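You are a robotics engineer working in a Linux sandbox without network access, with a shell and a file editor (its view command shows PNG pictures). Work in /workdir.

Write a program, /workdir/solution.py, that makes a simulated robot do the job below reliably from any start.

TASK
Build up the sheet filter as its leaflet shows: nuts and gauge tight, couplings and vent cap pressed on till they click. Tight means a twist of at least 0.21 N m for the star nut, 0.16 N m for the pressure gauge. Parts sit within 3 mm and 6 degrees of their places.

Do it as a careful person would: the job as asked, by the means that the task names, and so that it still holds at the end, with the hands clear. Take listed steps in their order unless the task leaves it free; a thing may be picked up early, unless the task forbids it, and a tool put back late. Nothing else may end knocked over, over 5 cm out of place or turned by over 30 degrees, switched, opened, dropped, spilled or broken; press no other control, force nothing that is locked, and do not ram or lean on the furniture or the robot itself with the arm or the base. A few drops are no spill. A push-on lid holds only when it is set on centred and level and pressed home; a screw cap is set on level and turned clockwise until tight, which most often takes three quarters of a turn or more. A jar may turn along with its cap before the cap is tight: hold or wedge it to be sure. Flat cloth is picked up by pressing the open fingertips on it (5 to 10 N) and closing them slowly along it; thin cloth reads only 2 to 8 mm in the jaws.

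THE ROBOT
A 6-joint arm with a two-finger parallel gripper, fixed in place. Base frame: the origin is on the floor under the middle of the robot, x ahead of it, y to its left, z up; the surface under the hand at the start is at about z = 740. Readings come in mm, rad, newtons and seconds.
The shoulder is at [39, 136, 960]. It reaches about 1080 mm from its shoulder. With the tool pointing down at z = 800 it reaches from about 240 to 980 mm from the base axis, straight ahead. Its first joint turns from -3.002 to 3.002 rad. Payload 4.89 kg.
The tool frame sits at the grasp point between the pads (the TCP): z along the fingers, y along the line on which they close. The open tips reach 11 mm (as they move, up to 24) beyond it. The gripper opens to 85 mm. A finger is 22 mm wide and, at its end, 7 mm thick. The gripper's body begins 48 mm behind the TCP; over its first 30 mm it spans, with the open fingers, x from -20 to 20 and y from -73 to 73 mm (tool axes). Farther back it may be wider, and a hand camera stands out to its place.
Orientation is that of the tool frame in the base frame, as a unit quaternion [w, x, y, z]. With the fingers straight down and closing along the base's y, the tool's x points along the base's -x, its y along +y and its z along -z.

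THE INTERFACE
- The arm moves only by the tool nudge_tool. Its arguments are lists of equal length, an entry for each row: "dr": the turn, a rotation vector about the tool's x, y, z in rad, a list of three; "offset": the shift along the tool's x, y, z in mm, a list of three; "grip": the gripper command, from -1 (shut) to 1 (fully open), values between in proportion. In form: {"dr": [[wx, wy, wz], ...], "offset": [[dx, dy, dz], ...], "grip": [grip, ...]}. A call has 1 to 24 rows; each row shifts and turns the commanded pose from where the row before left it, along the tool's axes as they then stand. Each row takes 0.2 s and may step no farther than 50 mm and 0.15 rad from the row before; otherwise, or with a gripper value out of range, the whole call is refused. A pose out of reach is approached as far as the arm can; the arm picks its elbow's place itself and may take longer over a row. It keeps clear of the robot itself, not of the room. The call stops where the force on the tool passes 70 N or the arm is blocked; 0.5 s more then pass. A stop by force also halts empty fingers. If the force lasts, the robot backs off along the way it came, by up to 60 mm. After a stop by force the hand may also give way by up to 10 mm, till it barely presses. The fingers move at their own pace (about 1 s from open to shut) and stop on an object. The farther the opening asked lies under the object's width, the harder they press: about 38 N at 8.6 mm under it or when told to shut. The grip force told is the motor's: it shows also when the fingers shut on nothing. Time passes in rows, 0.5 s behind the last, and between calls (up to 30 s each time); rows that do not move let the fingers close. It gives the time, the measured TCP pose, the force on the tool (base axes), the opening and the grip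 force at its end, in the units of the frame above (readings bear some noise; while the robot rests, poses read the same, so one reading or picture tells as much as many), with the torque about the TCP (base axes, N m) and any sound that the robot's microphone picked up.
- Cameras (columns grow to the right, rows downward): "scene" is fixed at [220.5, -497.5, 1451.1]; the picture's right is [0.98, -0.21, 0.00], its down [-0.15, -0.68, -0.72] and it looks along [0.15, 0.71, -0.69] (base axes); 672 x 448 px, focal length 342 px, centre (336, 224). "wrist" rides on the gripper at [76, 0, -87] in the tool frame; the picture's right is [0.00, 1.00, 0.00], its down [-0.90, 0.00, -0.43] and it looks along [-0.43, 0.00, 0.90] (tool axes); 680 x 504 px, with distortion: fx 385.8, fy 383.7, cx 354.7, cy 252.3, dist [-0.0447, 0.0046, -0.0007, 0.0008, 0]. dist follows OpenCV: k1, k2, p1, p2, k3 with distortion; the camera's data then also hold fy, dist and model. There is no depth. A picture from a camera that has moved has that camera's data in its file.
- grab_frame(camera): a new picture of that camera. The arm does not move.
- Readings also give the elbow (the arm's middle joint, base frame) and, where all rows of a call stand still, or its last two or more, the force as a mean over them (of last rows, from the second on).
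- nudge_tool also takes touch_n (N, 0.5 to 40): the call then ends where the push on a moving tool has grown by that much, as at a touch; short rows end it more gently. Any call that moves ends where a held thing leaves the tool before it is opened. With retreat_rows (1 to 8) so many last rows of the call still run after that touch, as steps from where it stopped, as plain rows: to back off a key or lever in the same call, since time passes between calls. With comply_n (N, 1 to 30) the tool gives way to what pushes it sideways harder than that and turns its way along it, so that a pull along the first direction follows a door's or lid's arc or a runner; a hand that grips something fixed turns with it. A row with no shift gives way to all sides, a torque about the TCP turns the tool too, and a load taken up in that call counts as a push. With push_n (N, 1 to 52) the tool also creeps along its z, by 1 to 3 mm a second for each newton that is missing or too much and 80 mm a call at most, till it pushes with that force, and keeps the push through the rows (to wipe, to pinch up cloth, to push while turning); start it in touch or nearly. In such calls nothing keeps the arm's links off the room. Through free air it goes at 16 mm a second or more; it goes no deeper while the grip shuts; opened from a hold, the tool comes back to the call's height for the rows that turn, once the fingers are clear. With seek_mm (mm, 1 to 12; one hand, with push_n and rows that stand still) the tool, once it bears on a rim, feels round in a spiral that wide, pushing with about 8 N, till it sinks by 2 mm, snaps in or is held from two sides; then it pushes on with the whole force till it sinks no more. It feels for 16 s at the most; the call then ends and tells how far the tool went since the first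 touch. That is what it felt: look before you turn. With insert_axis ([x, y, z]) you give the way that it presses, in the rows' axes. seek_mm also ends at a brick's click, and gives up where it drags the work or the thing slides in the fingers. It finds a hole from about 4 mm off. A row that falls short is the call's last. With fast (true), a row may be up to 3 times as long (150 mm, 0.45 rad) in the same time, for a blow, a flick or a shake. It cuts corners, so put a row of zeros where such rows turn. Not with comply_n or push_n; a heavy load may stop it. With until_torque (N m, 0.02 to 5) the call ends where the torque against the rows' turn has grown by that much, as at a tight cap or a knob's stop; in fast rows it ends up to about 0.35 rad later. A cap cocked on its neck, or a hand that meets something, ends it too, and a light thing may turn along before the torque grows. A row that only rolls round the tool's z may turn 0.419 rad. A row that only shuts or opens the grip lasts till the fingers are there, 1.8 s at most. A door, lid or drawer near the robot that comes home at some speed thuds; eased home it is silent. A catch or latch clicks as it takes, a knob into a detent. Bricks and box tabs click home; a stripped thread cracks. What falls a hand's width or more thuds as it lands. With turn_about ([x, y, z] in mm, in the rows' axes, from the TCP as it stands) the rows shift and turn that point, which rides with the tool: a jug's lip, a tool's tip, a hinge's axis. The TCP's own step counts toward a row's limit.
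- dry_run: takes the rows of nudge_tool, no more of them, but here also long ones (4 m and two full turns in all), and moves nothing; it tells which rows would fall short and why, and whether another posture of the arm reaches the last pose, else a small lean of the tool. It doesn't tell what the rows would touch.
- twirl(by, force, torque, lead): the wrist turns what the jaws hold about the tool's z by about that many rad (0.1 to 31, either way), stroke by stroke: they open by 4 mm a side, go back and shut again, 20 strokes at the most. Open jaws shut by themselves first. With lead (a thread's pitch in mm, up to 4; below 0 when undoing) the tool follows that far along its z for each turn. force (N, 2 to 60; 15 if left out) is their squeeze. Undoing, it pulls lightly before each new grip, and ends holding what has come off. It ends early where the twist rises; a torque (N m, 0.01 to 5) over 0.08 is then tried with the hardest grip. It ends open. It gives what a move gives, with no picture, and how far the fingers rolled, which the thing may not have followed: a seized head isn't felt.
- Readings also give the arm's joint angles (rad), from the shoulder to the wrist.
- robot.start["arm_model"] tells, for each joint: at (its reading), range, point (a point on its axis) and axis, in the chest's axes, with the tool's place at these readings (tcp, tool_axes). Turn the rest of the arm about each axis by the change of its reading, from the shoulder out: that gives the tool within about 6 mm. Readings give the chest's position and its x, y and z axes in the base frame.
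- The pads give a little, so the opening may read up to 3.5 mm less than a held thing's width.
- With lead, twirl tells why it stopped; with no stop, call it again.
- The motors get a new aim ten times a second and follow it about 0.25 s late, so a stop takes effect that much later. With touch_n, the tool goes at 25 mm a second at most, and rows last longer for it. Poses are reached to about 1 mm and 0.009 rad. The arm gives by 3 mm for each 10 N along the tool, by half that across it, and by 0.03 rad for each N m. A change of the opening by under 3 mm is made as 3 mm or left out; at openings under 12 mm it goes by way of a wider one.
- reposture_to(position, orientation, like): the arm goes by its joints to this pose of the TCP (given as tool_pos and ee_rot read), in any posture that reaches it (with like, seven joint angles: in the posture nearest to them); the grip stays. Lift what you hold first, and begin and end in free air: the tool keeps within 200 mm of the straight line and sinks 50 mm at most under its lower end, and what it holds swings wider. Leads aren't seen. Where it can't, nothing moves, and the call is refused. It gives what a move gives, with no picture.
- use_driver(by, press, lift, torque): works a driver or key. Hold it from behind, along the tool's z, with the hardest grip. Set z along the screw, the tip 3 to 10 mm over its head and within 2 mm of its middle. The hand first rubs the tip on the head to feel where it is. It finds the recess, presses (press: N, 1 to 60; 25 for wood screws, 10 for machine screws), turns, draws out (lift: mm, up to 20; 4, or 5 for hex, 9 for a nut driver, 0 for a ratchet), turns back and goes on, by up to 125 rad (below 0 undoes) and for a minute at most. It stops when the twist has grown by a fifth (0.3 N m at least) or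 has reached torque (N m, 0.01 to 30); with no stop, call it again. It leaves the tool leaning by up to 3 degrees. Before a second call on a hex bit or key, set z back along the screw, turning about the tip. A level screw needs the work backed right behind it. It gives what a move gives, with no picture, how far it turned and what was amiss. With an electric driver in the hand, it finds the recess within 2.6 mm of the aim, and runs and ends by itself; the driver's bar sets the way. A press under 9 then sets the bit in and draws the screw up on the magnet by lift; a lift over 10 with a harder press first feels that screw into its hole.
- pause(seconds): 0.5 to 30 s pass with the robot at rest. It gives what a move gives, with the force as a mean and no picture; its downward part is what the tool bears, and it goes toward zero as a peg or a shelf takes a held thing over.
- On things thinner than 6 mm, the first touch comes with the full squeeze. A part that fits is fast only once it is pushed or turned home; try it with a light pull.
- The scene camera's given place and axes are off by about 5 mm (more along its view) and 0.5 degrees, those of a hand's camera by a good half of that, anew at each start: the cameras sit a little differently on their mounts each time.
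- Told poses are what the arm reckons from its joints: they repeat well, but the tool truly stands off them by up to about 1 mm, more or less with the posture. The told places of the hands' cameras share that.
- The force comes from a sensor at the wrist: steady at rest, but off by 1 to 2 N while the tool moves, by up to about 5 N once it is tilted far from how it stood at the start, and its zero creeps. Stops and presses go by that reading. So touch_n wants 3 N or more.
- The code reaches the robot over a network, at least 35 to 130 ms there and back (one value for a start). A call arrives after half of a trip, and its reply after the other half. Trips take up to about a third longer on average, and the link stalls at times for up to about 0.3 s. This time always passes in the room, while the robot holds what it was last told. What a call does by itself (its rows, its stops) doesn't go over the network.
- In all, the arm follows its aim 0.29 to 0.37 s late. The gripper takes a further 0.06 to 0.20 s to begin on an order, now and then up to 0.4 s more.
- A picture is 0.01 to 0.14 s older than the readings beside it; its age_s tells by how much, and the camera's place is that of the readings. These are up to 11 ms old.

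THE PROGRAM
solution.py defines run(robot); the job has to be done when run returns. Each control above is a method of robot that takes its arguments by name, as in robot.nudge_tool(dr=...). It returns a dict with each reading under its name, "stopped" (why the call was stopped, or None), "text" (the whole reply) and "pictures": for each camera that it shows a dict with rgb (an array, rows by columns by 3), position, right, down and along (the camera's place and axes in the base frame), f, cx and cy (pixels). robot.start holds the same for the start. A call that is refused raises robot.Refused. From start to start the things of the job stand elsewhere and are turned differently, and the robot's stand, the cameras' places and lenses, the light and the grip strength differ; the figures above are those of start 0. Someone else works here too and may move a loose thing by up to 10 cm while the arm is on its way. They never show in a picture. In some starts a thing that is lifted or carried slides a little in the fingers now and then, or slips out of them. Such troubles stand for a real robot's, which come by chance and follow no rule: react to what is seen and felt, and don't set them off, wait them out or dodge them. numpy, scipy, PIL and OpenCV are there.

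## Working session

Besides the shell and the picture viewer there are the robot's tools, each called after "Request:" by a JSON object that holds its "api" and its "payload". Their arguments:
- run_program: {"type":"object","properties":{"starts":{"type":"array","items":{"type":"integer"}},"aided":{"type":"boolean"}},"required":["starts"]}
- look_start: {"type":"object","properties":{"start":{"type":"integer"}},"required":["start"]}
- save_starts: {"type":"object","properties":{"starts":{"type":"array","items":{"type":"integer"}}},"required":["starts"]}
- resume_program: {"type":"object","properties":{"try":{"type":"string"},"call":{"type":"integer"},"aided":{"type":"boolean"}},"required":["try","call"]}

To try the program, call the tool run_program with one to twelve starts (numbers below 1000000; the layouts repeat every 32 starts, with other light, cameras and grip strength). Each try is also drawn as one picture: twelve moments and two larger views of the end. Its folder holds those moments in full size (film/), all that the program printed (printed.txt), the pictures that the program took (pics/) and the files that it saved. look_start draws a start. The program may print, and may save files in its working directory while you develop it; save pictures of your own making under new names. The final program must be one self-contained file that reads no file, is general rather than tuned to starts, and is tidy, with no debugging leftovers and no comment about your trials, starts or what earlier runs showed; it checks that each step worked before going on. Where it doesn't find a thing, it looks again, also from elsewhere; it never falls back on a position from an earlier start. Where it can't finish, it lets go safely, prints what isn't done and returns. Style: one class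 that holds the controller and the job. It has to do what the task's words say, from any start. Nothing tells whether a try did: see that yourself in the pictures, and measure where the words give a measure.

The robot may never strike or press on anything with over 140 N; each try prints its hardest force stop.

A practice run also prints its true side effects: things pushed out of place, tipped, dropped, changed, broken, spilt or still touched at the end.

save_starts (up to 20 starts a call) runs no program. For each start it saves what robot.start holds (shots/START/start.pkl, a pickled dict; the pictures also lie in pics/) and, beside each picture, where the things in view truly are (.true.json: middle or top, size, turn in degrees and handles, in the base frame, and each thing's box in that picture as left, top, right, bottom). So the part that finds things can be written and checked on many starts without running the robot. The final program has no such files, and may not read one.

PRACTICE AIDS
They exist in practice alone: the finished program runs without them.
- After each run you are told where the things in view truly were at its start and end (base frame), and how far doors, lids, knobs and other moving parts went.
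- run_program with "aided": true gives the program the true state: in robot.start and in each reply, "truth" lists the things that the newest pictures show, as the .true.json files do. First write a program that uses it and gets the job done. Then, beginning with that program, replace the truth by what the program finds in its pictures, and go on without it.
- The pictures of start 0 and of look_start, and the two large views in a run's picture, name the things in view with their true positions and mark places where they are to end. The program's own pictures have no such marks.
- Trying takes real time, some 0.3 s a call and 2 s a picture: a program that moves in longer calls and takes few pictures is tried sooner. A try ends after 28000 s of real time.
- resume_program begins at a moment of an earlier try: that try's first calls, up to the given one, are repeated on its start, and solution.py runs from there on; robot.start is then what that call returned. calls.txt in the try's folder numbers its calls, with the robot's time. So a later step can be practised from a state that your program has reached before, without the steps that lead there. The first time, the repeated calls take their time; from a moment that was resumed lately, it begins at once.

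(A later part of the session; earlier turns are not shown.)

```bash
cd /workdir && cat src/b_vision.py
```

```text
# ---------------------------------------------------------------- pictures

View = namedtuple("View", "origin axes camera soft tints weight")
Fit = namedtuple("Fit", "place axes hits mount")
CELL, ZONE_CORNER, ZONE_CELLS = 2.0, np.array([-620.0, -420.0, 0.0]), (600, 400)


def tints(rgb):
    """How much each pixel looks red, blue, yellow, white, black and dark, with the table's wood as the reference."""
    log = np.log(cv2.GaussianBlur(rgb, (0, 0), 0.6) + 12)
    colour = np.stack([log[..., 0] - log[..., 1], log[..., 1] - log[..., 2], log[..., 1]], -1)
    wood = colour[(np.abs(colour[..., :2] - 0.2).max(-1) < 0.12) & (colour[..., 2] > 4.2)]
    wood = np.median(wood, 0) if len(wood) > 5000 else np.float32([0.2, 0.2, 4.9])
    warm, gold, light = np.moveaxis(colour - wood, -1, 0)
    blue = ramp(-warm - gold, 0.55, 0.75)
    grey = ramp(-warm - gold, 0.12, 0.25) * (1 - blue)
    return {"red": ramp(warm - np.maximum(gold, 0), 0.17, 0.35), "blue": blue,
            "yellow": ramp(gold - 0.5 * np.maximum(warm, 0), 0.12, 0.3), "white": grey * ramp(light, -0.2, 0.1),
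            "black": np.maximum(grey * ramp(-light, -0.1, 0.2), ramp(-light, 0.8, 1.2)), "dark": -log.max(-1)}


def make_view(picture, mount):
    """A wrist picture without its distortion; weight is zero on the open fingers and toward the horizon."""
    size = picture["rgb"].shape[1::-1]
    camera = np.array([[picture["f"], 0, picture["cx"]], [0, picture.get("fy", picture["f"]), picture["cy"]], [0, 0, 1]])
    maps = cv2.initUndistortRectifyMap(camera, np.array(picture.get("dist", np.zeros(5)), float), None, camera, size,
                                       cv2.CV_32FC1)
    rgb = cv2.remap(picture["rgb"], *maps, cv2.INTER_CUBIC, borderMode=cv2.BORDER_REPLICATE).astype(np.float32)
    axes = np.column_stack([picture["right"], picture["down"], picture["along"]])
    rays = np.dstack([*np.meshgrid(*map(np.arange, size)), np.ones(size[::-1])]) @ np.linalg.inv(camera).T
    weight = ramp(-(rays @ axes[2]) / length(rays), 0.35, 0.6) * ((rays[..., 1] < 0.12) | (np.abs(rays[..., 0]) < 0.28))
    view = View(np.array(picture["position"], float), axes, camera, np.sqrt(rgb + 4), tints(rgb), np.float32(weight))
    return remount(view, mount)


def remount(view, mount):
    return view._replace(origin=view.origin + view.axes @ mount[:3], axes=view.axes @ turn(mount[3:6]))


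def project(view, points):
    local = (points - view.origin) @ view.axes @ view.camera.T
    return np.clip(local[..., :2] / np.maximum(local[..., 2:], 1.0), -5000, 5000)


def unproject(view, pixel, height):
    ray = view.axes @ np.linalg.solve(view.camera, [*pixel, 1])
    return view.origin + ray * (height - view.origin[2]) / min(ray[2], -1e-3)


def lookup(image, pixels, how=cv2.INTER_LINEAR):
    rows = np.float32(pixels).reshape(-1, pixels.shape[-2], 2)
    return cv2.remap(image, rows, None, how).reshape(pixels.shape[:-1] + image.shape[2:])


def best_views(views, place, radius, count=3):
    """The views that show the place and most of what is round it, the fullest and sharpest first."""
    around = place + ring(0, 0, 0, radius, 12)[:, :3]
    shown = np.array([lookup(view.weight, project(view, around)).mean() for view in views])
    merit = shown ** 3 / [length(view.origin - place) for view in views]
    return [views[k] for k in np.argsort(-merit)[:count] if shown[k] > 0.7]


def mosaic(views, tint, frame, height):
    """The mean of a tint over the views, on a level plane round the filter, and how much the views weigh there."""
    total = 0
    for view in views:
        plane = np.column_stack([CELL * frame.axes[:, :2], frame.place + frame.axes @ ZONE_CORNER + height * UP - view.origin])
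        total += cv2.warpPerspective(cv2.merge([view.tints[tint] * view.weight, view.weight]),
                                     view.camera @ view.axes.T @ plane, ZONE_CELLS, flags=cv2.WARP_INVERSE_MAP + 1)
    return total[..., 0] / (total[..., 1] + 1e-9), total[..., 1]


def patches(views, tint, radius, frame, top):
    """Places up to a height at which the views agree on a round patch of the tint, the clearest first."""
    heights, contrast = np.arange(4.0, top, 4.0), []
    for height in heights:
        mean, weight = mosaic(views, tint, frame, height)
        seen = np.float32(weight > 0.05)
        inner, outer = (cv2.GaussianBlur(mean * seen, (0, 0), blur) / (cv2.GaussianBlur(seen, (0, 0), blur) + 1e-6)
                        for blur in (0.5 * radius / CELL, 1.4 * radius / CELL))
        contrast.append((inner - outer) * ramp(weight, 0.7, 1.4) - 0.0005 * height)
    best, level = np.max(contrast, 0), np.argmax(contrast, 0)
    rows, columns = np.nonzero((best > 0.2) & (best == cv2.dilate(best, np.ones((int(radius) // 2 * 2 + 3,) * 2))))
    local = ZONE_CORNER + np.column_stack([CELL * columns, CELL * rows, heights[level[rows, columns]]])
    return (frame.place + local @ frame.axes.T)[np.argsort(-best[rows, columns])]


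def find_edges(view, points, tangents, normals, span):
    """Pixels of the first clear edge met along each normal, the normals in the picture, and which were found."""
    at = project(view, points)
    along = project(view, points + tangents) - at
    across = along[:, ::-1] * [1, -1] / (length(along)[:, None] + 1e-9)
    scale = np.sum((project(view, points + normals) - at) * across, 1)
    across *= np.sign(scale)[:, None]
    reach = np.clip(np.abs(scale) * span, 2.0, 30.0)
    steps = np.arange(-reach.max() - 1, reach.max() + 1.01, 0.25)
    line = at[:, None] + steps[None, :, None] * across[:, None]
    profile = sum(lookup(view.soft, line + k * across[:, None, ::-1] * [1, -1], cv2.INTER_CUBIC) for k in (-1, 0, 1)) / 3
    slope = length(np.gradient(cv2.GaussianBlur(profile, (13, 1), 2.0), axis=1)) * 4
    middle = slope[:, 1:-1] * (np.abs(steps[1:-1]) <= reach[:, None])
    peak = (middle >= slope[:, :-2]) & (middle > slope[:, 2:]) & (middle > 0.3)
    peak &= middle >= 0.4 * (middle * peak).max(1, keepdims=True)
    i, k = np.arange(len(at)), peak.argmax(1) + 1
    left, top, right = slope[i, k - 1], slope[i, k], slope[i, k + 1]
    shift = steps[k] + 0.125 * np.clip((left - right) / np.minimum(left - 2 * top + right, -1e-6), -1, 1)
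    inside = np.all((at > 4) & (at < np.array(view.weight.shape[::-1]) - 5), 1)
    return at + shift[:, None] * across, across, peak.any(1) & inside


def solve(residual, x, spread, scale):
    """Robust Gauss-Newton fit of x, which the given spreads hold near zero."""
    for _ in range(4):
        r = residual(x)
        jacobian = np.column_stack([(residual(x + step) - r) * 1e3 for step in np.diag(spread * 1e-3)])
        weight = 1 / (1 + (r / scale) ** 2) ** 2
        normal = jacobian.T @ (jacobian * weight[:, None]) + np.eye(len(x))
        x = x - spread * np.linalg.solve(normal, jacobian.T @ (r * weight) + x / spread)
    return x


def fit_outline(views, outline, place, axes, spread, spans):
    """Lays an outline on the pictures' edges, looking as far as each span in turn. As far as spread lets each, it
    fits the shift (3), the turn (3), the outline's growth and, if spread goes on, the camera's mount (6)."""
    spread = np.array(spread, float) + 1e-6
    x = np.zeros(len(spread))

    def posed(x):
        turned = axes @ turn(x[3:6])
        normals = outline[:, 3:] @ turned.T
        return place + axes @ x[:3] + outline[:, :3] @ turned.T + x[6] * normals, turned[:, 2], normals

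    def mounted(x):
        return [remount(view, x[7:]) for view in views] if len(x) > 7 else views

    def residual(x):
        points = posed(x)[0]
        return np.concatenate([np.sum((project(view, points) - edges) * across, 1) * clear
                               for view, (edges, across, clear) in zip(mounted(x), found)])

    for span in spans:
        points, up, normals = posed(x)
        found = [find_edges(view, points, np.cross(up, normals), normals, span) for view in mounted(x)]
        x = solve(residual, x, spread, max(0.8, 0.6 * span * views[0].camera[0, 0] / length(place - views[0].origin)))
    hits = np.concatenate([clear for _, _, clear in found]) & (np.abs(residual(x)) < 1.0)
    return Fit(place + axes @ x[:3], axes @ turn(x[3:6]), hits.mean(), x[7:])


def edge_field(soft):
    """Per pixel the doubled direction of the colour's change as a complex number, of size 1 on a clear edge."""
    soft = cv2.GaussianBlur(soft, (0, 0), 0.8)
    change = cv2.Sobel(soft, -1, 1, 0, scale=1 / 8) + 1j * cv2.Sobel(soft, -1, 0, 1, scale=1 / 8)
    strength = np.sum(np.abs(change) ** 2, -1)
    return np.sum(change ** 2, -1) / (cv2.dilate(strength, np.ones((3, 3))) + 0.1)


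def edge_marks(view, points, tangents):
    """The pixels of edge points, and the factors that turn the edge field there into agreement."""
    at = project(view, points)
    along = (project(view, points + tangents) - at) @ [1, 1j]
    return at, -(np.conj(along) / (np.abs(along) + 1e-9)) ** 2


def find_base(view):
    """The filter's frame from its red and blue disc, or None."""
    discs = []
    for tint in ("red", "blue"):
        _, _, stats, middles = cv2.connectedComponentsWithStats(np.uint8(view.tints[tint] * view.weight > 0.4))
        discs.append([unproject(view, middle, TABLE + 31) for area, middle in zip(stats[:, 4], middles) if 30 < area < 2500])
    fits = []
    for red, blue in product(*discs):
        if abs(length(blue - red) - 120) < 14:
            axes = turn(UP * bearing(blue - red))
            fits.append(fit_outline([view], BASE_EDGES, (red + blue) / 2 - axes @ [0, -74, 31], axes,
                                    [8, 8, 4, 0, 0, 0.08, 0.3], (12, 7, 4, 2)))
    return max((fit for fit in fits if fit.hits > 0.5), key=lambda fit: fit.hits, default=None)


def find_leaflet(views, frame):
    """The middle of the leaflet's front edge on the table, and its axes."""
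    white, weight = mosaic(views, "white", frame, 0)
    best = None
    for angle in np.radians(np.arange(-6, 6.1, 1)):
        local = turn(UP * angle)
        columns, rows, _ = np.moveaxis((np.dstack([*np.meshgrid(*[np.arange(-115, 116)] * 2), np.zeros((231, 231))]) @ local), -1, 0)
        inner, outer = (np.abs(columns) < 105) & (rows > 0) & (rows < 8), (np.abs(columns) < 113) & (rows > -4) & (rows < 8)
        score = cv2.filter2D(white * (weight > 0.3), -1, np.float32(2.5 * inner - 1.5 * outer) / inner.sum())
        row, column = np.unravel_index(score.argmax(), score.shape)
        if best is None or score.max() > best.score:
            place = frame.place + frame.axes @ (ZONE_CORNER + [CELL * column, CELL * row, 0])
            best = Part("leaflet", place, frame.axes @ local, score.max())
    return best


def find_flats(views, holes):
    """Sheets, plates and the cover, level or leaning, from pairs of their holes."""
    found = []
    fields = {id(view): edge_field(cv2.GaussianBlur(view.soft, (0, 0), 1.5)) for view in views}
    for a, b in combinations(holes, 2):
        place, span = (a + b) / 2, length(b - a)
        if abs(span - HOLE_SPACING) > 6 or abs(a[2] - b[2]) > 95:
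            continue
        x = (b - a) / span
        level = np.column_stack([x, heading(bearing(x) + np.pi / 2), np.cross(x, heading(bearing(x) + np.pi / 2))])
        seen = best_views(views, place, 45)
        if len(seen) < 2 or any(length(place - part.place) < 20 and abs(x @ part.axes[:, 0]) > 0.95 for part in found):
            continue

        def agreement(axes):
            total = 0
            for view in seen:
                at, factor = edge_marks(view, place + FLAT_RIM[:, :3] @ axes.T, np.cross(UP, FLAT_RIM[:, 3:]) @ axes.T)
                field = fields[id(view)]
                total += np.mean(lookup(field.real, at) * factor.real - lookup(field.imag, at) * factor.imag)
            return total / len(seen)

        axes = max((level @ turn([roll, 0, 0]) for roll in np.radians(np.arange(-60, 61, 10))), key=agreement)
        if agreement(axes) < 0.25:
            continue
        fit = fit_outline(seen, FLAT_FACE, place, axes, [3, 3, 4, 0.15, 0.05, 0.03, 0.3], (4, 2.5, 1.5, 1))
        kind = flat_kind(seen, fit)
        if fit.hits > 0.5:
            found.append(settled(Part(kind, fit.place - SHAPES[kind].height * fit.axes[:, 2], fit.axes, fit.hits)))
    return found


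def flat_kind(views, fit):
    """Plates tell by their colour, the cover by its nipple."""
    face = fit.place + oblong(0, 0, 0, 80, 40, 8)[:, :3] @ fit.axes.T
    for tint in ("blue", "red"):
        if np.mean([lookup(view.tints[tint], project(view, face)) for view in views]) > 0.3:
            return tint + " plate"
    nipple = fit.place + np.vstack([ring(0, 0, z, 3, 8) for z in (2, 6, 10)])[:, :3] @ fit.axes.T
    contrast = [length(lookup(view.soft, project(view, nipple)) - np.median(lookup(view.soft, project(view, face)), 0))
                for view in views]
    return "cover" if np.mean(contrast) > 2.5 else "sheet"


def close_up(view, place):
    """The view turned toward a place and scaled to 0.7 mm a pixel there, with its edge field as the picture."""
    along = (place - view.origin) / length(place - view.origin)
    axes = view.axes @ Rotation.align_vectors([along @ view.axes], [UP])[0].as_matrix()
    focal = length(place - view.origin) / 0.7
    camera = np.array([[focal, 0, 70], [0, focal, 70], [0, 0, 1]])
    soft = cv2.warpPerspective(view.soft, camera @ axes.T @ view.axes @ np.linalg.inv(view.camera), (141, 141),
                               flags=cv2.INTER_CUBIC, borderMode=cv2.BORDER_REPLICATE)
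    return view._replace(axes=axes, camera=camera, soft=edge_field(soft))


def seen_edges(shape, circles, eye):
    """The points and tangents of a turned part's rims and flanks that show from eye, all in the part's frame."""
    rows = [np.hstack([circles[:, :3], np.cross(UP, circles[:, 3:])])]
    radii, tops = np.array(shape.profile).T
    for radius, low, top in zip(radii, [0, *tops], tops):
        for flank in radius * heading(bearing(eye) + np.array([-1, 1]) * np.arccos(min(radius / length(eye[:2]), 1))):
            rows.append([[*flank[:2], z, *UP] for z in np.arange(low + 1, top, 2 / (length(eye[:2]) / length(eye) + 0.01))])
    rows = np.vstack(rows)
    ray = rows[:, None, :3] + np.arange(1.5, 40, 1.5)[:, None] * eye / length(eye)
    solid = np.array([0, *(radii - 0.4), 0])
    solid[-2] -= shape.ripple
    hidden = length(ray[..., :2]) < solid[np.searchsorted([0.2, *(tops - 0.2)], ray[..., 2])]
    return np.hsplit(rows[~hidden.any(1)], 2)


def match_turned(views, kind, place):
    """The pose near a place, out of those in which a turned part can lie, that explains the most edges."""
    shape = SHAPES[kind]
    middle, place = shape.grip * UP, np.array([*place[:2], max(place[2] - 3, TABLE + 10)])
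    circles = np.vstack(rims(shape) + [ring(0, 0, z, radius, 14) for radius, z in shape.bores])
    crops = [close_up(view, place) for view in views]
    windows = [np.lib.stride_tricks.sliding_window_view(crop.soft, (41, 41)) for crop in crops]
    places = place + np.stack(np.meshgrid(*[np.arange(-9.6, 9.7, 0.8)] * 2, np.arange(-11, 11.1)), -1).reshape(-1, 3)
    shifts = [np.clip(np.rint(project(crop, places)).astype(int) - 50, 0, 40) for crop in crops]
    best, most = None, -np.inf
    for tilt in shape.rests:
        yaws = np.arange(0, 360, 10) if tilt % 180 else np.arange(0, 60 if shape.ripple else 1, 10)
        for yaw in yaws:
            axes = Rotation.from_euler("ZYZ", [yaw, tilt, 30], degrees=True).as_matrix()
            total, count = 0, 0
            for crop, window, shift in zip(crops, windows, shifts):
                points, tangents = seen_edges(shape, circles, (crop.origin - place) @ axes + middle)
                at, factor = edge_marks(crop, place + (points - middle) @ axes.T, tangents @ axes.T)
                columns, rows = np.clip(np.rint(at).astype(int) - 20, 0, 100).T
                total += np.tensordot(factor, window[rows, columns], 1).real[shift[:, 1], shift[:, 0]]
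                count += len(at)
            aloft = places[:, 2] + ((hull(shape) - middle) @ axes[2]).min() - TABLE
            merit = (total / count - 0.08 * ramp(aloft, 1.5, 3) - (aloft < -1.5 - shape.ripple) - 0.2) * np.sqrt(count)
            k = merit.argmax()
            if merit[k] > most:
                best, most = Part(kind, places[k] - axes @ middle, axes, total[k] / count), merit[k]
    return best


def find_turned(views, kind, place):
    """The turned part near a place, if its edges and its colour show there."""
    shape, seen = SHAPES[kind], best_views(views, place, 18)
    if len(seen) < 2:
        return None
    part = match_turned(seen, kind, place)
    body = middle_of(part) + np.array(list(product((-0.22, 0, 0.22), repeat=3))) * shape.width
    colour = max(np.mean(lookup(view.tints[shape.cues[0][0]], project(view, body))) for view in seen)
    part = part._replace(score=part.score + 0.2 * min(colour, 0.6))
    return settled(part) if part.score > 0.38 else None
```

```bash
cd /workdir && cat src/c_arm.py
```

```text
# ---------------------------------------------------------------- the arm and what is in its way

PIVOT, MAST = np.array([60.0, 0.0, 960.0]), np.array([-95.0, -172.0, 960.0])
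UPPER_ARM, FOREARM, SIDE_STEP, WRIST_LINK, HAND = 425.0, 392.0, 134.0, 100.0, 242.0
STRETCH, ROLL_LIMIT, CAMERA = 813.0, 2.97, np.array([76.0, 0.0, -87.0])
Posture = namedtuple("Posture", "azimuth distance height pitch lean roll")


def hand_axes(yaw, tilt=0.0):
    """Tool axes with x toward yaw and the fingers down, then tilted about the closing line to point toward yaw."""
    ahead, tilt = heading(np.asarray(yaw + 0.0 * tilt)), np.asarray(tilt + 0.0 * yaw)[..., None]
    x, z = ahead * np.cos(tilt) + UP * np.sin(tilt), ahead * np.sin(tilt) - UP * np.cos(tilt)
    return np.stack([x, np.cross(z, x), z], -1)


def tip_reach(opening):
    return np.sqrt(57.1 ** 2 - (opening / 2 - 4.9) ** 2) - 32.0


def posture_of(place, axes):
    """The arm's azimuth, the wrist's distance and height from the shoulder, and the hand's pitch, lean and roll."""
    x, z = axes[..., 0], axes[..., 2]
    wrist = place - HAND * z - PIVOT
    azimuth = bearing(wrist) - np.arcsin(np.minimum(SIDE_STEP / length(wrist[..., :2]), 1))
    ahead = heading(azimuth)
    pitch = np.arctan2(np.vecdot(z, ahead), -z[..., 2])
    link = -ahead * np.cos(pitch)[..., None] - UP * np.sin(pitch)[..., None]
    joint = wrist + WRIST_LINK * link
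    return Posture(azimuth, np.vecdot(joint, ahead), joint[..., 2], pitch, np.arcsin(np.vecdot(z, np.cross(UP, ahead))),
                   np.arctan2(np.vecdot(np.cross(link, x), z), np.vecdot(link, x)))


def axes_of(posture):
    ahead = heading(posture.azimuth)
    pitch, lean, roll = (angle[..., None] for angle in posture[3:])
    link = -np.cos(pitch) * ahead - np.sin(pitch) * UP
    z = np.cos(lean) * (np.sin(pitch) * ahead - np.cos(pitch) * UP) + np.sin(lean) * np.cross(UP, ahead)
    x = np.cos(roll) * link + np.sin(roll) * np.cross(z, link)
    return np.stack([x, np.cross(z, x), z], -1)


def elbow_of(posture):
    """The elbow's distance and height from the shoulder."""
    span = np.hypot(posture.distance, posture.height)
    rise = np.arctan2(posture.height, posture.distance) + np.arccos(
        np.clip((UPPER_ARM ** 2 + span ** 2 - FOREARM ** 2) / (2 * UPPER_ARM * span), -1, 1))
    return UPPER_ARM * np.cos(rise), UPPER_ARM * np.sin(rise)


def clear_of_body(posture):
    """Whether the arm keeps off its own shoulder and off the mast on its stand."""
    ahead = heading(posture.azimuth)
    along, aside = ahead @ (MAST - PIVOT), np.cross(UP, ahead) @ (MAST - PIVOT)
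    gap = np.hypot(np.maximum(np.minimum(elbow_of(posture)[0], 0) - along, 0), aside - np.clip(aside, 0, 140))
    return (gap > 125) & (posture.distance > 150)


def within_reach(places, axes):
    posture = posture_of(places, axes)
    return (np.hypot(posture.distance, posture.height) < STRETCH) & (abs(posture.roll) < ROLL_LIMIT) & clear_of_body(posture)


def hand_balls(opening):
    """The gripper and its camera as balls (x, y, z, radius) in the tool's frame."""
    half, tip = opening / 2, tip_reach(opening)
    finger = [(x, half + y, tip - z, 0) for x, y, z in product((-11, 0, 11), (0, 7.5), (0, 12, 24))]
    finger += [(x, y, z, radius) for x in (-8, 8) for y, z, radius in (
        (half + 5, tip - 36, 6), (half + 18, tip - 49, 10), (half + 16, tip - 62, 10), (half / 2 + 38, -62, 11),
        (half / 8 + 54, -78, 13), (0, -62, 13), (28, -66, 13))]
    body = [(0, 0, z, 40) for z in (-120, -155, -195)] + [(0, 0, -242, 48), (50, 0, -112, 14)]
    boxes = [(79, 8, -96, 18), (-46, 10, -95, 16)]
    return np.array(finger + boxes + [(x, -y, z, radius) for x, y, z, radius in finger + boxes] + body)


def robot_balls(places, axes, opening, load=()):
    """The hand, the points of its load and the arm's links as balls, for each of many poses."""
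    hand = np.vstack([hand_balls(opening), *([*point, 0] for point in load)])
    posture = posture_of(places, axes)
    ahead = heading(posture.azimuth)
    left, (out, up) = np.cross(UP, ahead), elbow_of(posture)
    upper = out[:, None] * ahead + up[:, None] * UP
    elbow, wrist = PIVOT + upper, PIVOT + posture.distance[:, None] * ahead + posture.height[:, None] * UP
    links = [(wrist + side * left, radius) for side, radius in ((0, 74), (65, 68), (SIDE_STEP, 64))]
    links += [(elbow + side * left, 78) for side in (0, 70, 140)]
    links += [(elbow + (wrist - elbow) * share, 72) for share in np.linspace(0.12, 0.88, 8)]
    links += [(PIVOT + 138 * left + upper * share, 72) for share in np.linspace(0.5, 0.9, 5)]
    centres = np.concatenate([places[:, None] + hand[:, :3] @ np.swapaxes(axes, 1, 2),
                              np.stack([centre for centre, _ in links], 1)], 1)
    return centres, np.concatenate([hand[:, 3], [radius for _, radius in links]])


def box(frame, x, y, long, wide, top):
    """An upright block on the table: its middle, the direction and half of its length, half its width, its top."""
    middle = frame.place + frame.axes @ [x, y, 0]
    return middle[:2], heading(bearing(frame.axes[:, 0]))[:2], long / 2, wide / 2, TABLE + top


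def part_boxes(part):
    """Blocks that cover a part as it lies: a leaning one in slices."""
    shape = SHAPES[part.kind]
    points = hull(shape)
    along = part.axes[:, 2 if shape.profile and abs(part.axes[2, 2]) < 0.9 else 0]
    frame = Part(part.kind, part.place * [1, 1, 0] + TABLE * UP, turn(UP * bearing(along)), 0)
    slices = [points] if shape.profile else [points[abs(points[:, 0] - x) < 17] for x in np.linspace(-48.75, 48.75, 4)]
    if part.kind == "cover":
        slices.append(ring(0, 0, 25, 4, 4)[:, :3])
    boxes = []
    for piece in slices:
        local = (part.place + piece @ part.axes.T - frame.place) @ frame.axes
        low, high = local.min(0), local.max(0)
        boxes.append(box(frame, *(low + high)[:2] / 2, *(high - low)[:2], high[2]))
    return boxes


def gap_to(points, block):
    """The level distance of points from a block."""
    middle, along, half_long, half_wide, _ = block
    local = (points - middle) @ np.array([along, [-along[1], along[0]]]).T
    return length(np.maximum(abs(local) - [half_long, half_wide], 0))


def lift_needed(centres, radii, boxes, margin):
    """How far each set of balls has to rise to clear the table and the blocks by the margin; below 0 if it does."""
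    radii = np.broadcast_to(radii + margin, centres.shape[:-1])
    sunk = radii - centres[..., 2]
    lift = TABLE + sunk
    for block in boxes:
        middle, _, half_long, half_wide, top = block
        near = (top + sunk > 0) & (abs(centres[..., 0] - middle[0]) < half_long + half_wide + radii)
        gap, radius = gap_to(centres[near][:, :2], block), radii[near]
        above = top + sunk[near] - radius + np.sqrt(np.maximum(radius ** 2 - gap ** 2, 0))
        lift[near] = np.maximum(lift[near], np.where(gap <= radius, above, -np.inf))
    return lift.max(-1)


def grip_depth(shape, place, axes):
    """How deep the part's gripped side lies within the pads, for tool poses in the part's frame."""
    if shape.profile:
        tops = [0] + [top for _, top in shape.profile]
        k = np.searchsorted(tops, shape.grip)
        side = np.linspace(tops[k - 1], tops[k], 12)[:, None] * UP
    else:
        side = np.array(list(product(np.linspace(-60, 60, 31), [0], np.linspace(0, shape.height, 4))))
    local = (side - place[:, None]) @ axes
    return np.minimum(11 - abs(local[..., 0]), tip_reach(shape.width) - local[..., 2]).max(1)
```

```bash
cd /workdir && sed -n 1,330p src/d_job.py
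```

```text
# ---------------------------------------------------------------- the job

# x, y, seat: where the part's foot ends in the filter's frame; post: the top of what it goes over; yaw: the
# direction of the tool's x there; finish: how it is made fast.
Step = namedtuple("Step", "kind x y seat post yaw finish")
STACK = [("sheet", 38), ("blue plate", 42), ("sheet", 54), ("red plate", 58), ("sheet", 70), ("blue plate", 74),
         ("sheet", 86), ("cover", 90)]
STEPS = [Step(kind, 0, 0, seat, 128, 0, "lay") for kind, seat in STACK] + [
    Step("collar", 52, 0, 104, 128, 0, "lay"), Step("collar", -52, 0, 104, 128, 0, "lay"),
    Step("nut", 52, 0, 113, 128, 0, "twirl"), Step("nut", -52, 0, 113, 128, 0, "twirl"),
    Step("gauge", 0, -74, 30, 39.5, np.pi / 2, "screw"), Step("vent cap", 0, 0, 104, 115, 0, "press"),
    Step("blue coupling", 60, -74, 30, 44, np.pi / 2, "press"), Step("red coupling", -60, -74, 30, 44, np.pi / 2, "press")]
NUT_TWIST, GAUGE_TWIST, THREAD_PITCH = 0.32, 0.24, 1.25
SURVEY_HEIGHT, TRIES = 1075.0, 14
# pitch: the fingers' angle to the part's axis; square: the part can be mounted from this grasp.
Grasp = namedtuple("Grasp", "place axes opening pitch square")


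class FilterBuilder:
    """Finds the filter and its parts with the wrist camera and puts them together. A step that goes wrong raises
    RuntimeError and is begun again from a new look."""

    def __init__(self, robot):
        self.robot, self.state = robot, robot.start
        self.aim, self.aim_axes = self.pose()
        self.opening = 85.0
        self.mount = np.zeros(6)
        self.base = self.leaflet = self.held = None
        self.loose, self.fitted, self.rails = [], [], []
        self.zone = None
        self.setbacks, self.chance = 0, np.random.default_rng(0)

    # ------------------------------------------------------------ moving

    def pose(self):
        w, x, y, z = self.state["ee_rot"]
        return np.array(self.state["tool_pos"], float), Rotation.from_quat([x, y, z, w]).as_matrix()

    def follow(self, poses, step=40.0, **options):
        """Leads the tool through the poses, keeping track of its aim; tells whether it got to the last one."""
        rows, (place, axes) = [], (self.aim, self.aim_axes)
        for goal, goal_axes in poses:
            twist = rotvec(axes.T @ goal_axes)
            count = int(max(length(goal - place) / step, length(twist) / 0.145)) + 1
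            rows += [(place + (goal - place) * share, axes @ turn(twist * share)) for share in np.arange(1, count + 1) / count]
            place, axes = goal, goal_axes
        for first in range(0, len(rows), 24):
            turns, shifts, start = [], [], self.aim
            for place, axes in rows[first:first + 24]:
                turns.append(rotvec(self.aim_axes.T @ axes).tolist())
                shifts.append((self.aim_axes.T @ (place - self.aim)).tolist())
                self.aim, self.aim_axes = place, axes
            grip = [float(np.clip(self.opening / 42.5 - 1, -1, 1))] * len(turns)
            self.state = self.robot.nudge_tool(dr=turns, offset=shifts, grip=grip, **options)
            arrived = self.track_aim(start, options)
            self.check_hold()
            if not arrived:
                return False
        return True

    def track_aim(self, start, options):
        """Brings the aim in line with the measured pose after a call; tells whether the call ran to its end."""
        place, axes = self.pose()
        way = self.aim - start
        if self.state["stopped"] and "touch_n" in options and length(way) > 0.01:
            self.aim = start + way * ((place - start) @ way) / (way @ way)
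        miss, twist = place - self.aim, rotvec(self.aim_axes.T @ axes)
        if length(miss) > 4 or length(twist) > 0.04 or "push_n" in options:
            self.aim, self.aim_axes = place, axes
            return False
        if not options and length(self.state["contact_force"]) < 3:
            self.aim = self.aim + miss * (1 if length(miss) > 1.5 else 0.2)
            self.aim_axes = self.aim_axes @ turn(twist * (1 if length(twist) > 0.012 else 0.2))
        return not self.state["stopped"]

    def check_hold(self):
        if self.held and (self.state["gripper_force"] < 3 or "left the tool" in (self.state["stopped"] or "")):
            kind = self.held.kind
            self.let_go(fallen=True)
            raise RuntimeError(f"the {kind} slipped out of the fingers")

    def slide(self, place, axes=None, **options):
        return self.follow([(place, self.aim_axes if axes is None else axes)], **options)

    def set_jaws(self, opening):
        self.opening = opening
        self.slide(self.aim)

    def travel(self, place, axes, opening=None):
        """Goes to a pose round or over what is in the way, setting the jaws once they are clear; a load is kept low."""
        opening = self.opening if opening is None else opening
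        margin, stride = (14, 22) if self.held else (28, 30)
        load = self.held.place + hull(SHAPES[self.held.kind]) @ self.held.axes.T if self.held else ()
        start, end = np.array(posture_of(self.aim, self.aim_axes)), np.array(posture_of(place, axes))
        way, boxes, routes = place - self.aim, self.obstacles() + self.fence(22), []
        for bend in (0, 0.2, -0.2, 0.45, -0.45):
            count = int(max(length(way[:2]) * (1 + abs(bend)) / stride, np.abs(end - start)[3:].max() / 0.13)) + 1
            share = np.linspace(0, 1, count + 1)[:, None]
            places = self.aim + way * share + np.cross(UP, way) * bend * np.sin(np.pi * share)
            if self.held:
                places[1:-1, 2] = min(self.aim[2], place[2])
            turns = axes_of(Posture(*(start + (end - start) * share).T))
            for _ in range(3):
                lift = lift_needed(*robot_balls(places, turns, opening, load), boxes, margin)
                places[:, 2] += np.maximum(lift, 0)
            apart = np.abs(np.subtract.outer(*[np.arange(count + 1)] * 2))
            places[:, 2] = np.max(places[:, 2] - 35 * np.maximum(apart - 1, 0), 1)
            posture = posture_of(places, turns)
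            beyond = np.maximum(posture.distance - np.sqrt(np.maximum(STRETCH ** 2 - posture.height ** 2, 0)), 0)
            places -= beyond[:, None] * heading(posture.azimuth)
            effort = np.sum(places[:, 2] - min(self.aim[2], place[2]) + 40 + 20 * beyond + 1e3 * ~clear_of_body(posture))
            routes.append((effort, list(zip(places, turns))))
        route = min(routes, key=lambda route: route[0])[1]
        if opening != self.opening and route[0][0][2] > self.aim[2] + 1:
            self.follow(route[:1])
        self.opening = opening
        self.follow(route + [(place, axes)], step=1.6 * stride)
        if self.state["stopped"] or length(self.aim - place) > 4 or length(rotvec(self.aim_axes.T @ axes)) > 0.04:
            raise RuntimeError("the arm did not get where it was sent: " + (self.state["stopped"] or "out of reach"))

    # ------------------------------------------------------------ what stands on the table

    def obstacles(self, without=None):
        boxes = list(self.rails)
        if self.base:
            boxes += [box(self.base, *size) for size in (
                (0, -28, 200, 150, 11), (0, 0, 129, 51, 38), (0, -74, 147, 25, 31), (0, -74, 8, 8, 40), (0, -44, 70, 38, 24),
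                (52, 0, 8, 8, 128), (-52, 0, 8, 8, 128), (60, -74, 10, 10, 44), (-60, -74, 10, 10, 44))]
        if self.leaflet:
            boxes += [box(self.leaflet, 0, (y + 168) / 2, 426, 168 - y, min(1.75 * y + 16, 266)) for y in range(-2, 150, 6)]
            boxes.append(box(self.leaflet, 0, 150, 426, 96, 130))
        for part in self.loose + self.fitted:
            if part is not without:
                boxes += part_boxes(part)
        return boxes

    def fence(self, litter=0):
        """Blocks for whatever stands to the left and right of the job's own things, or lies unseen among them."""
        if self.zone is None:
            return []
        sides = [box(self.base, edge + side * 540, 0, 1000, 2000, 75) for edge, side in zip(self.zone[:, 0], (-1, 1))]
        sides += [box(self.leaflet, side * 1030, 170, 1000, 260, 266) for side in (-1, 1)]
        return sides + [box(self.base, 0, 0, 2000, 2000, litter)] * (litter > 0)

    def goal(self, step):
        return Part(step.kind, self.base.place + self.base.axes @ [step.x, step.y, step.seat], self.base.axes, 1)

    def mounting_axes(self, step):
        options = hand_axes(bearing(self.base.axes[:, 0]) + step.yaw + np.array([0, np.pi]))
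        return options[np.abs(posture_of(self.goal(step).place, options).roll).argmin()]

    def forget(self, part):
        self.loose = [other for other in self.loose if other is not part]

    def let_go(self, fallen=False):
        """Notes that the held part is no longer held, and where it should be now."""
        place, axes = self.pose()
        part = self.held._replace(place=place + axes @ self.held.place, axes=axes @ self.held.axes, score=np.inf)
        if fallen:
            part = part._replace(place=np.array([*part.place[:2], TABLE]))
        self.loose.append(part)
        self.held = None
        return part

    # ------------------------------------------------------------ looking

    def snap(self):
        return make_view(self.robot.grab_frame(camera="wrist")["pictures"]["wrist"], self.mount)

    def overlook(self, target):
        """A view of a place on the table from above everything on it, in a list that is empty if the arm cannot go there."""
        azimuth, distance = bearing(target - PIVOT), length((target - PIVOT)[:2]) - 15
        near = np.clip(distance, 450, 810)
        place = np.array([*(PIVOT + near * heading(azimuth))[:2], SURVEY_HEIGHT])
        axes = hand_axes(azimuth + np.pi, np.arctan2(near - distance, SURVEY_HEIGHT - TABLE))
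        if not within_reach(place, axes):
            return []
        try:
            self.travel(place, axes, 85)
        except RuntimeError as trouble:
            print(f"A view is left out: {trouble}")
            return []
        return [self.snap()]

    def survey(self):
        """Overlapping views of the table round the filter, on arcs about the arm that lie otherwise each time."""
        views, azimuth = [], bearing(self.base.place - PIVOT)
        further, aside = self.chance.random(2) if self.leaflet else (0.5, 0.5)
        for arc, distance in enumerate(np.arange(200, 1000, 140) + 140 * further):
            swing = (np.arange(-5, 5) + (aside + arc / 2) % 1) * min(330 / distance, 0.8)
            for target in PIVOT + distance * heading(azimuth + swing[::(-1) ** arc]):
                x, y, _ = (target - self.base.place) @ self.base.axes
                if -620 < x < 520 and -440 < y < 350 and abs(bearing(target - PIVOT) - azimuth) < 2:
                    views += self.overlook(target)
        return views

    def look_at(self, target, distance, prefer):
        """Two views of a place, side by side, with the tool as near to the preferred axes as is free."""
        axes = hand_axes(*np.radians(list(product(range(0, 360, 10), range(-20, 56, 5)))).T)
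        cost = length(rotvec(prefer.T @ axes)) + 6 * (1 + axes[:, 2, 2])
        boxes = self.obstacles()
        offsets = np.array([[15, side * (0.2 * distance + 25), distance] for side in (1, -1)])
        for offset in offsets:
            places = target - axes @ offset
            sight = places[:, None] + np.linspace(CAMERA, offset, 20)[:-2] @ np.swapaxes(axes, 1, 2)
            cost += 100 * ~within_reach(places, axes) + 2 * (lift_needed(sight, 0, boxes, 6) > 0)
            cost += np.maximum(lift_needed(*robot_balls(places, axes, 85), boxes, 12), 0)
        if cost.min() >= 100:
            return []
        views, best = [], axes[cost.argmin()]
        for offset in offsets:
            self.travel(target - best @ offset, best, 85)
            views.append(self.snap())
        return views

    def find_filter(self):
        found = find_base(make_view(self.state["pictures"]["wrist"], self.mount))
        self.slide(np.array([*self.aim[:2], max(self.aim[2], SURVEY_HEIGHT)]))
        azimuth = bearing(self.aim - PIVOT)
        for distance, aside in product((690, 480, 900), (0, 0.4, 0.8, -0.4, -0.8, 1.2, -1.2)):
            for view in [] if found else self.overlook(PIVOT + distance * heading(azimuth + aside)):
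                found = find_base(view)
        if not found:
            raise RuntimeError("the filter is nowhere to be seen")
        self.base = Part("base", np.array([*found.place[:2], TABLE]), found.axes, found.hits)

    def calibrate(self, far_views):
        """Measures the filter's place and how the camera sits on its mount together, from views all round."""
        last = self.mounting_axes(STEPS[0])
        middle = self.base.place + self.base.axes @ [0, -30, 0]
        turns = [turn(UP * k * np.pi / 2) @ last for k in range(4)]
        views = []
        for k, axes in enumerate(sorted(turns, key=lambda axes: posture_of(middle, axes).roll)):
            place = middle + axes @ [(-10, 60, -215), (-10, -60, -250), (-10, -60, -215), (-10, 60, -250)][k]
            if within_reach(place, axes):
                self.travel(place, axes)
                views.append(self.snap())
        self.travel(self.base.place + last @ [0, 0, -185], last)
        views.append(self.snap())
        fit = self.base
        for outline, spans, far in ((BASE_EDGES, (12, 8, 5, 3, 2), []), (BASE_MARKS, (2.5, 1.5, 1), far_views)):
            seen = [remount(view, self.mount) for view in views + best_views(far, middle + 50 * UP, 70)]
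            fit = fit_outline(seen, outline, fit.place, fit.axes, [6, 6, 0, 0, 0, 0.03, 0.3, 3, 3, 6] + [0.005] * 3, spans)
            self.mount = self.mount + fit.mount
        if fit.hits < 0.6:
            self.mount = np.zeros(6)
            raise RuntimeError("the filter could not be measured")
        self.base = Part("base", fit.place, fit.axes, fit.hits)

    def detect(self, views, kind, boxes, top):
        """The parts of a kind that the views show outside the given blocks, the clearest first."""
        def clear(places):
            return places[lift_needed(places[:, None], 0, boxes, 0) < 7]

        shape = SHAPES[kind]
        if not shape.profile:
            found = [part for part in find_flats(views, clear(patches(views, "dark", 4.5, self.base, top))) if part.kind == kind]
        else:
            places = np.vstack([clear(patches(views, tint, radius, self.base, top))[:14] for tint, radius in shape.cues])
            found = [find_turned(views, kind, place) for place in places]
        parts = []
        for part in sorted(filter(None, found), key=lambda part: -part.score):
            if len(clear(middle_of(part)[None])) and all(length(middle_of(part) - middle_of(other)) > 14 for other in parts):
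                parts.append(part)
        return parts

    def take_stock(self, views, top):
        """Maps the leaflet and every part that is still to be fitted."""
        self.leaflet, self.loose = find_leaflet(views, self.base), []
        wanted = [step.kind for step in STEPS[len(self.fitted):]]
        for kind in dict.fromkeys(wanted):
            self.loose += self.detect(views, kind, self.obstacles(), top)[:wanted.count(kind)]
        if self.zone is None:
            points = np.vstack([part.place + hull(SHAPES[part.kind]) @ part.axes.T for part in self.loose] + [self.base.place])
            local = (points - self.base.place) @ self.base.axes
            self.zone = np.array([local.min(0), local.max(0)])
            self.rails = [box(part, x, 0, 9, 84, 12) for part in self.loose for x in (-30, 30)
                          if part.kind == "sheet" and part.place[2] > TABLE + 6]

    def inspect(self, part, distance, prefer):
        """Looks for a part round its place on the map, and puts the map right if it is seen."""
        target = middle_of(part)
        views = self.look_at(target, distance, prefer)
        found = self.detect(views, part.kind, self.obstacles(part), 144) if views else []
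        if not found:
            return None
        seen = max(found, key=lambda other: other.score - length(middle_of(other) - target) / 2000)._replace(score=part.score)
        self.forget(part)
        self.loose.append(seen)
        return seen

    def locate(self, kind):
        """A part of the kind as seen from close by. Where it is not, the search widens to the whole table."""
        for whole_table in (False, True):
            if whole_table:
                self.take_stock(self.survey(), 144)
            parts = [part for part in self.loose if part.kind == kind]
            if not parts:
                continue
            part = max(parts, key=lambda part: part.score)
            grasps = self.grasps(part)
            prefer = grasps[0].axes if grasps else self.aim_axes
            for distance, yaw in ((120, 0), (250, 0), (250, 2.1), (250, -2.1)):
                seen = self.inspect(part, distance, turn(UP * yaw) @ prefer)
                if seen and (distance > 120 or length(seen.place - part.place) > 50):
                    part, seen = seen, self.inspect(seen, 120, prefer)
                if seen:
                    return seen
        raise RuntimeError(f"no {kind} is to be seen")

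    # ------------------------------------------------------------ choosing how to take a part

    def grasps(self, part, without=None):
        """The ways in which the hand can take a part as it lies, the best first."""
        shape, boxes = SHAPES[part.kind], self.obstacles(without or part)
        spins = range(0, 360, 30 if shape.ripple else 10) if shape.profile else (0, 180)
        shifts = (0, 4, -4, 8, -8) if shape.profile else (0, 20, -20, 40, -40)
        spin, pitch, shift = np.array(list(product(spins, range(-180, 180, 5), shifts))).T
        axes = part.axes @ hand_axes(np.radians(spin), np.radians(pitch))
        place = middle_of(part) + axes[..., 2] * (shape.bite - tip_reach(shape.width))
        place += shift[:, None] * heading(bearing(axes[..., 1]) + np.pi / 2)
        on_lobes = (spin % 60 > 0) & (shape.ripple > 0)
        usable = (axes[:, 2, 2] < -0.55) & (abs(axes[:, 2, 1]) < (0.27 if shape.profile else 0.87))
        usable &= within_reach(place, axes) & within_reach(place + 35 * UP, axes)
        if part.axes[2, 2] > 0.9 and length((part.place - PIVOT)[:2]) < 850 and shape.profile:
            usable &= (pitch % 20 == 0) & (spin % 30 == 0) | (pitch == 0)
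        place, axes, pitch, shift, on_lobes = (values[usable] for values in (place, axes, pitch, shift, on_lobes))
        square = (pitch == 0) & (shift == 0) & ~on_lobes
```

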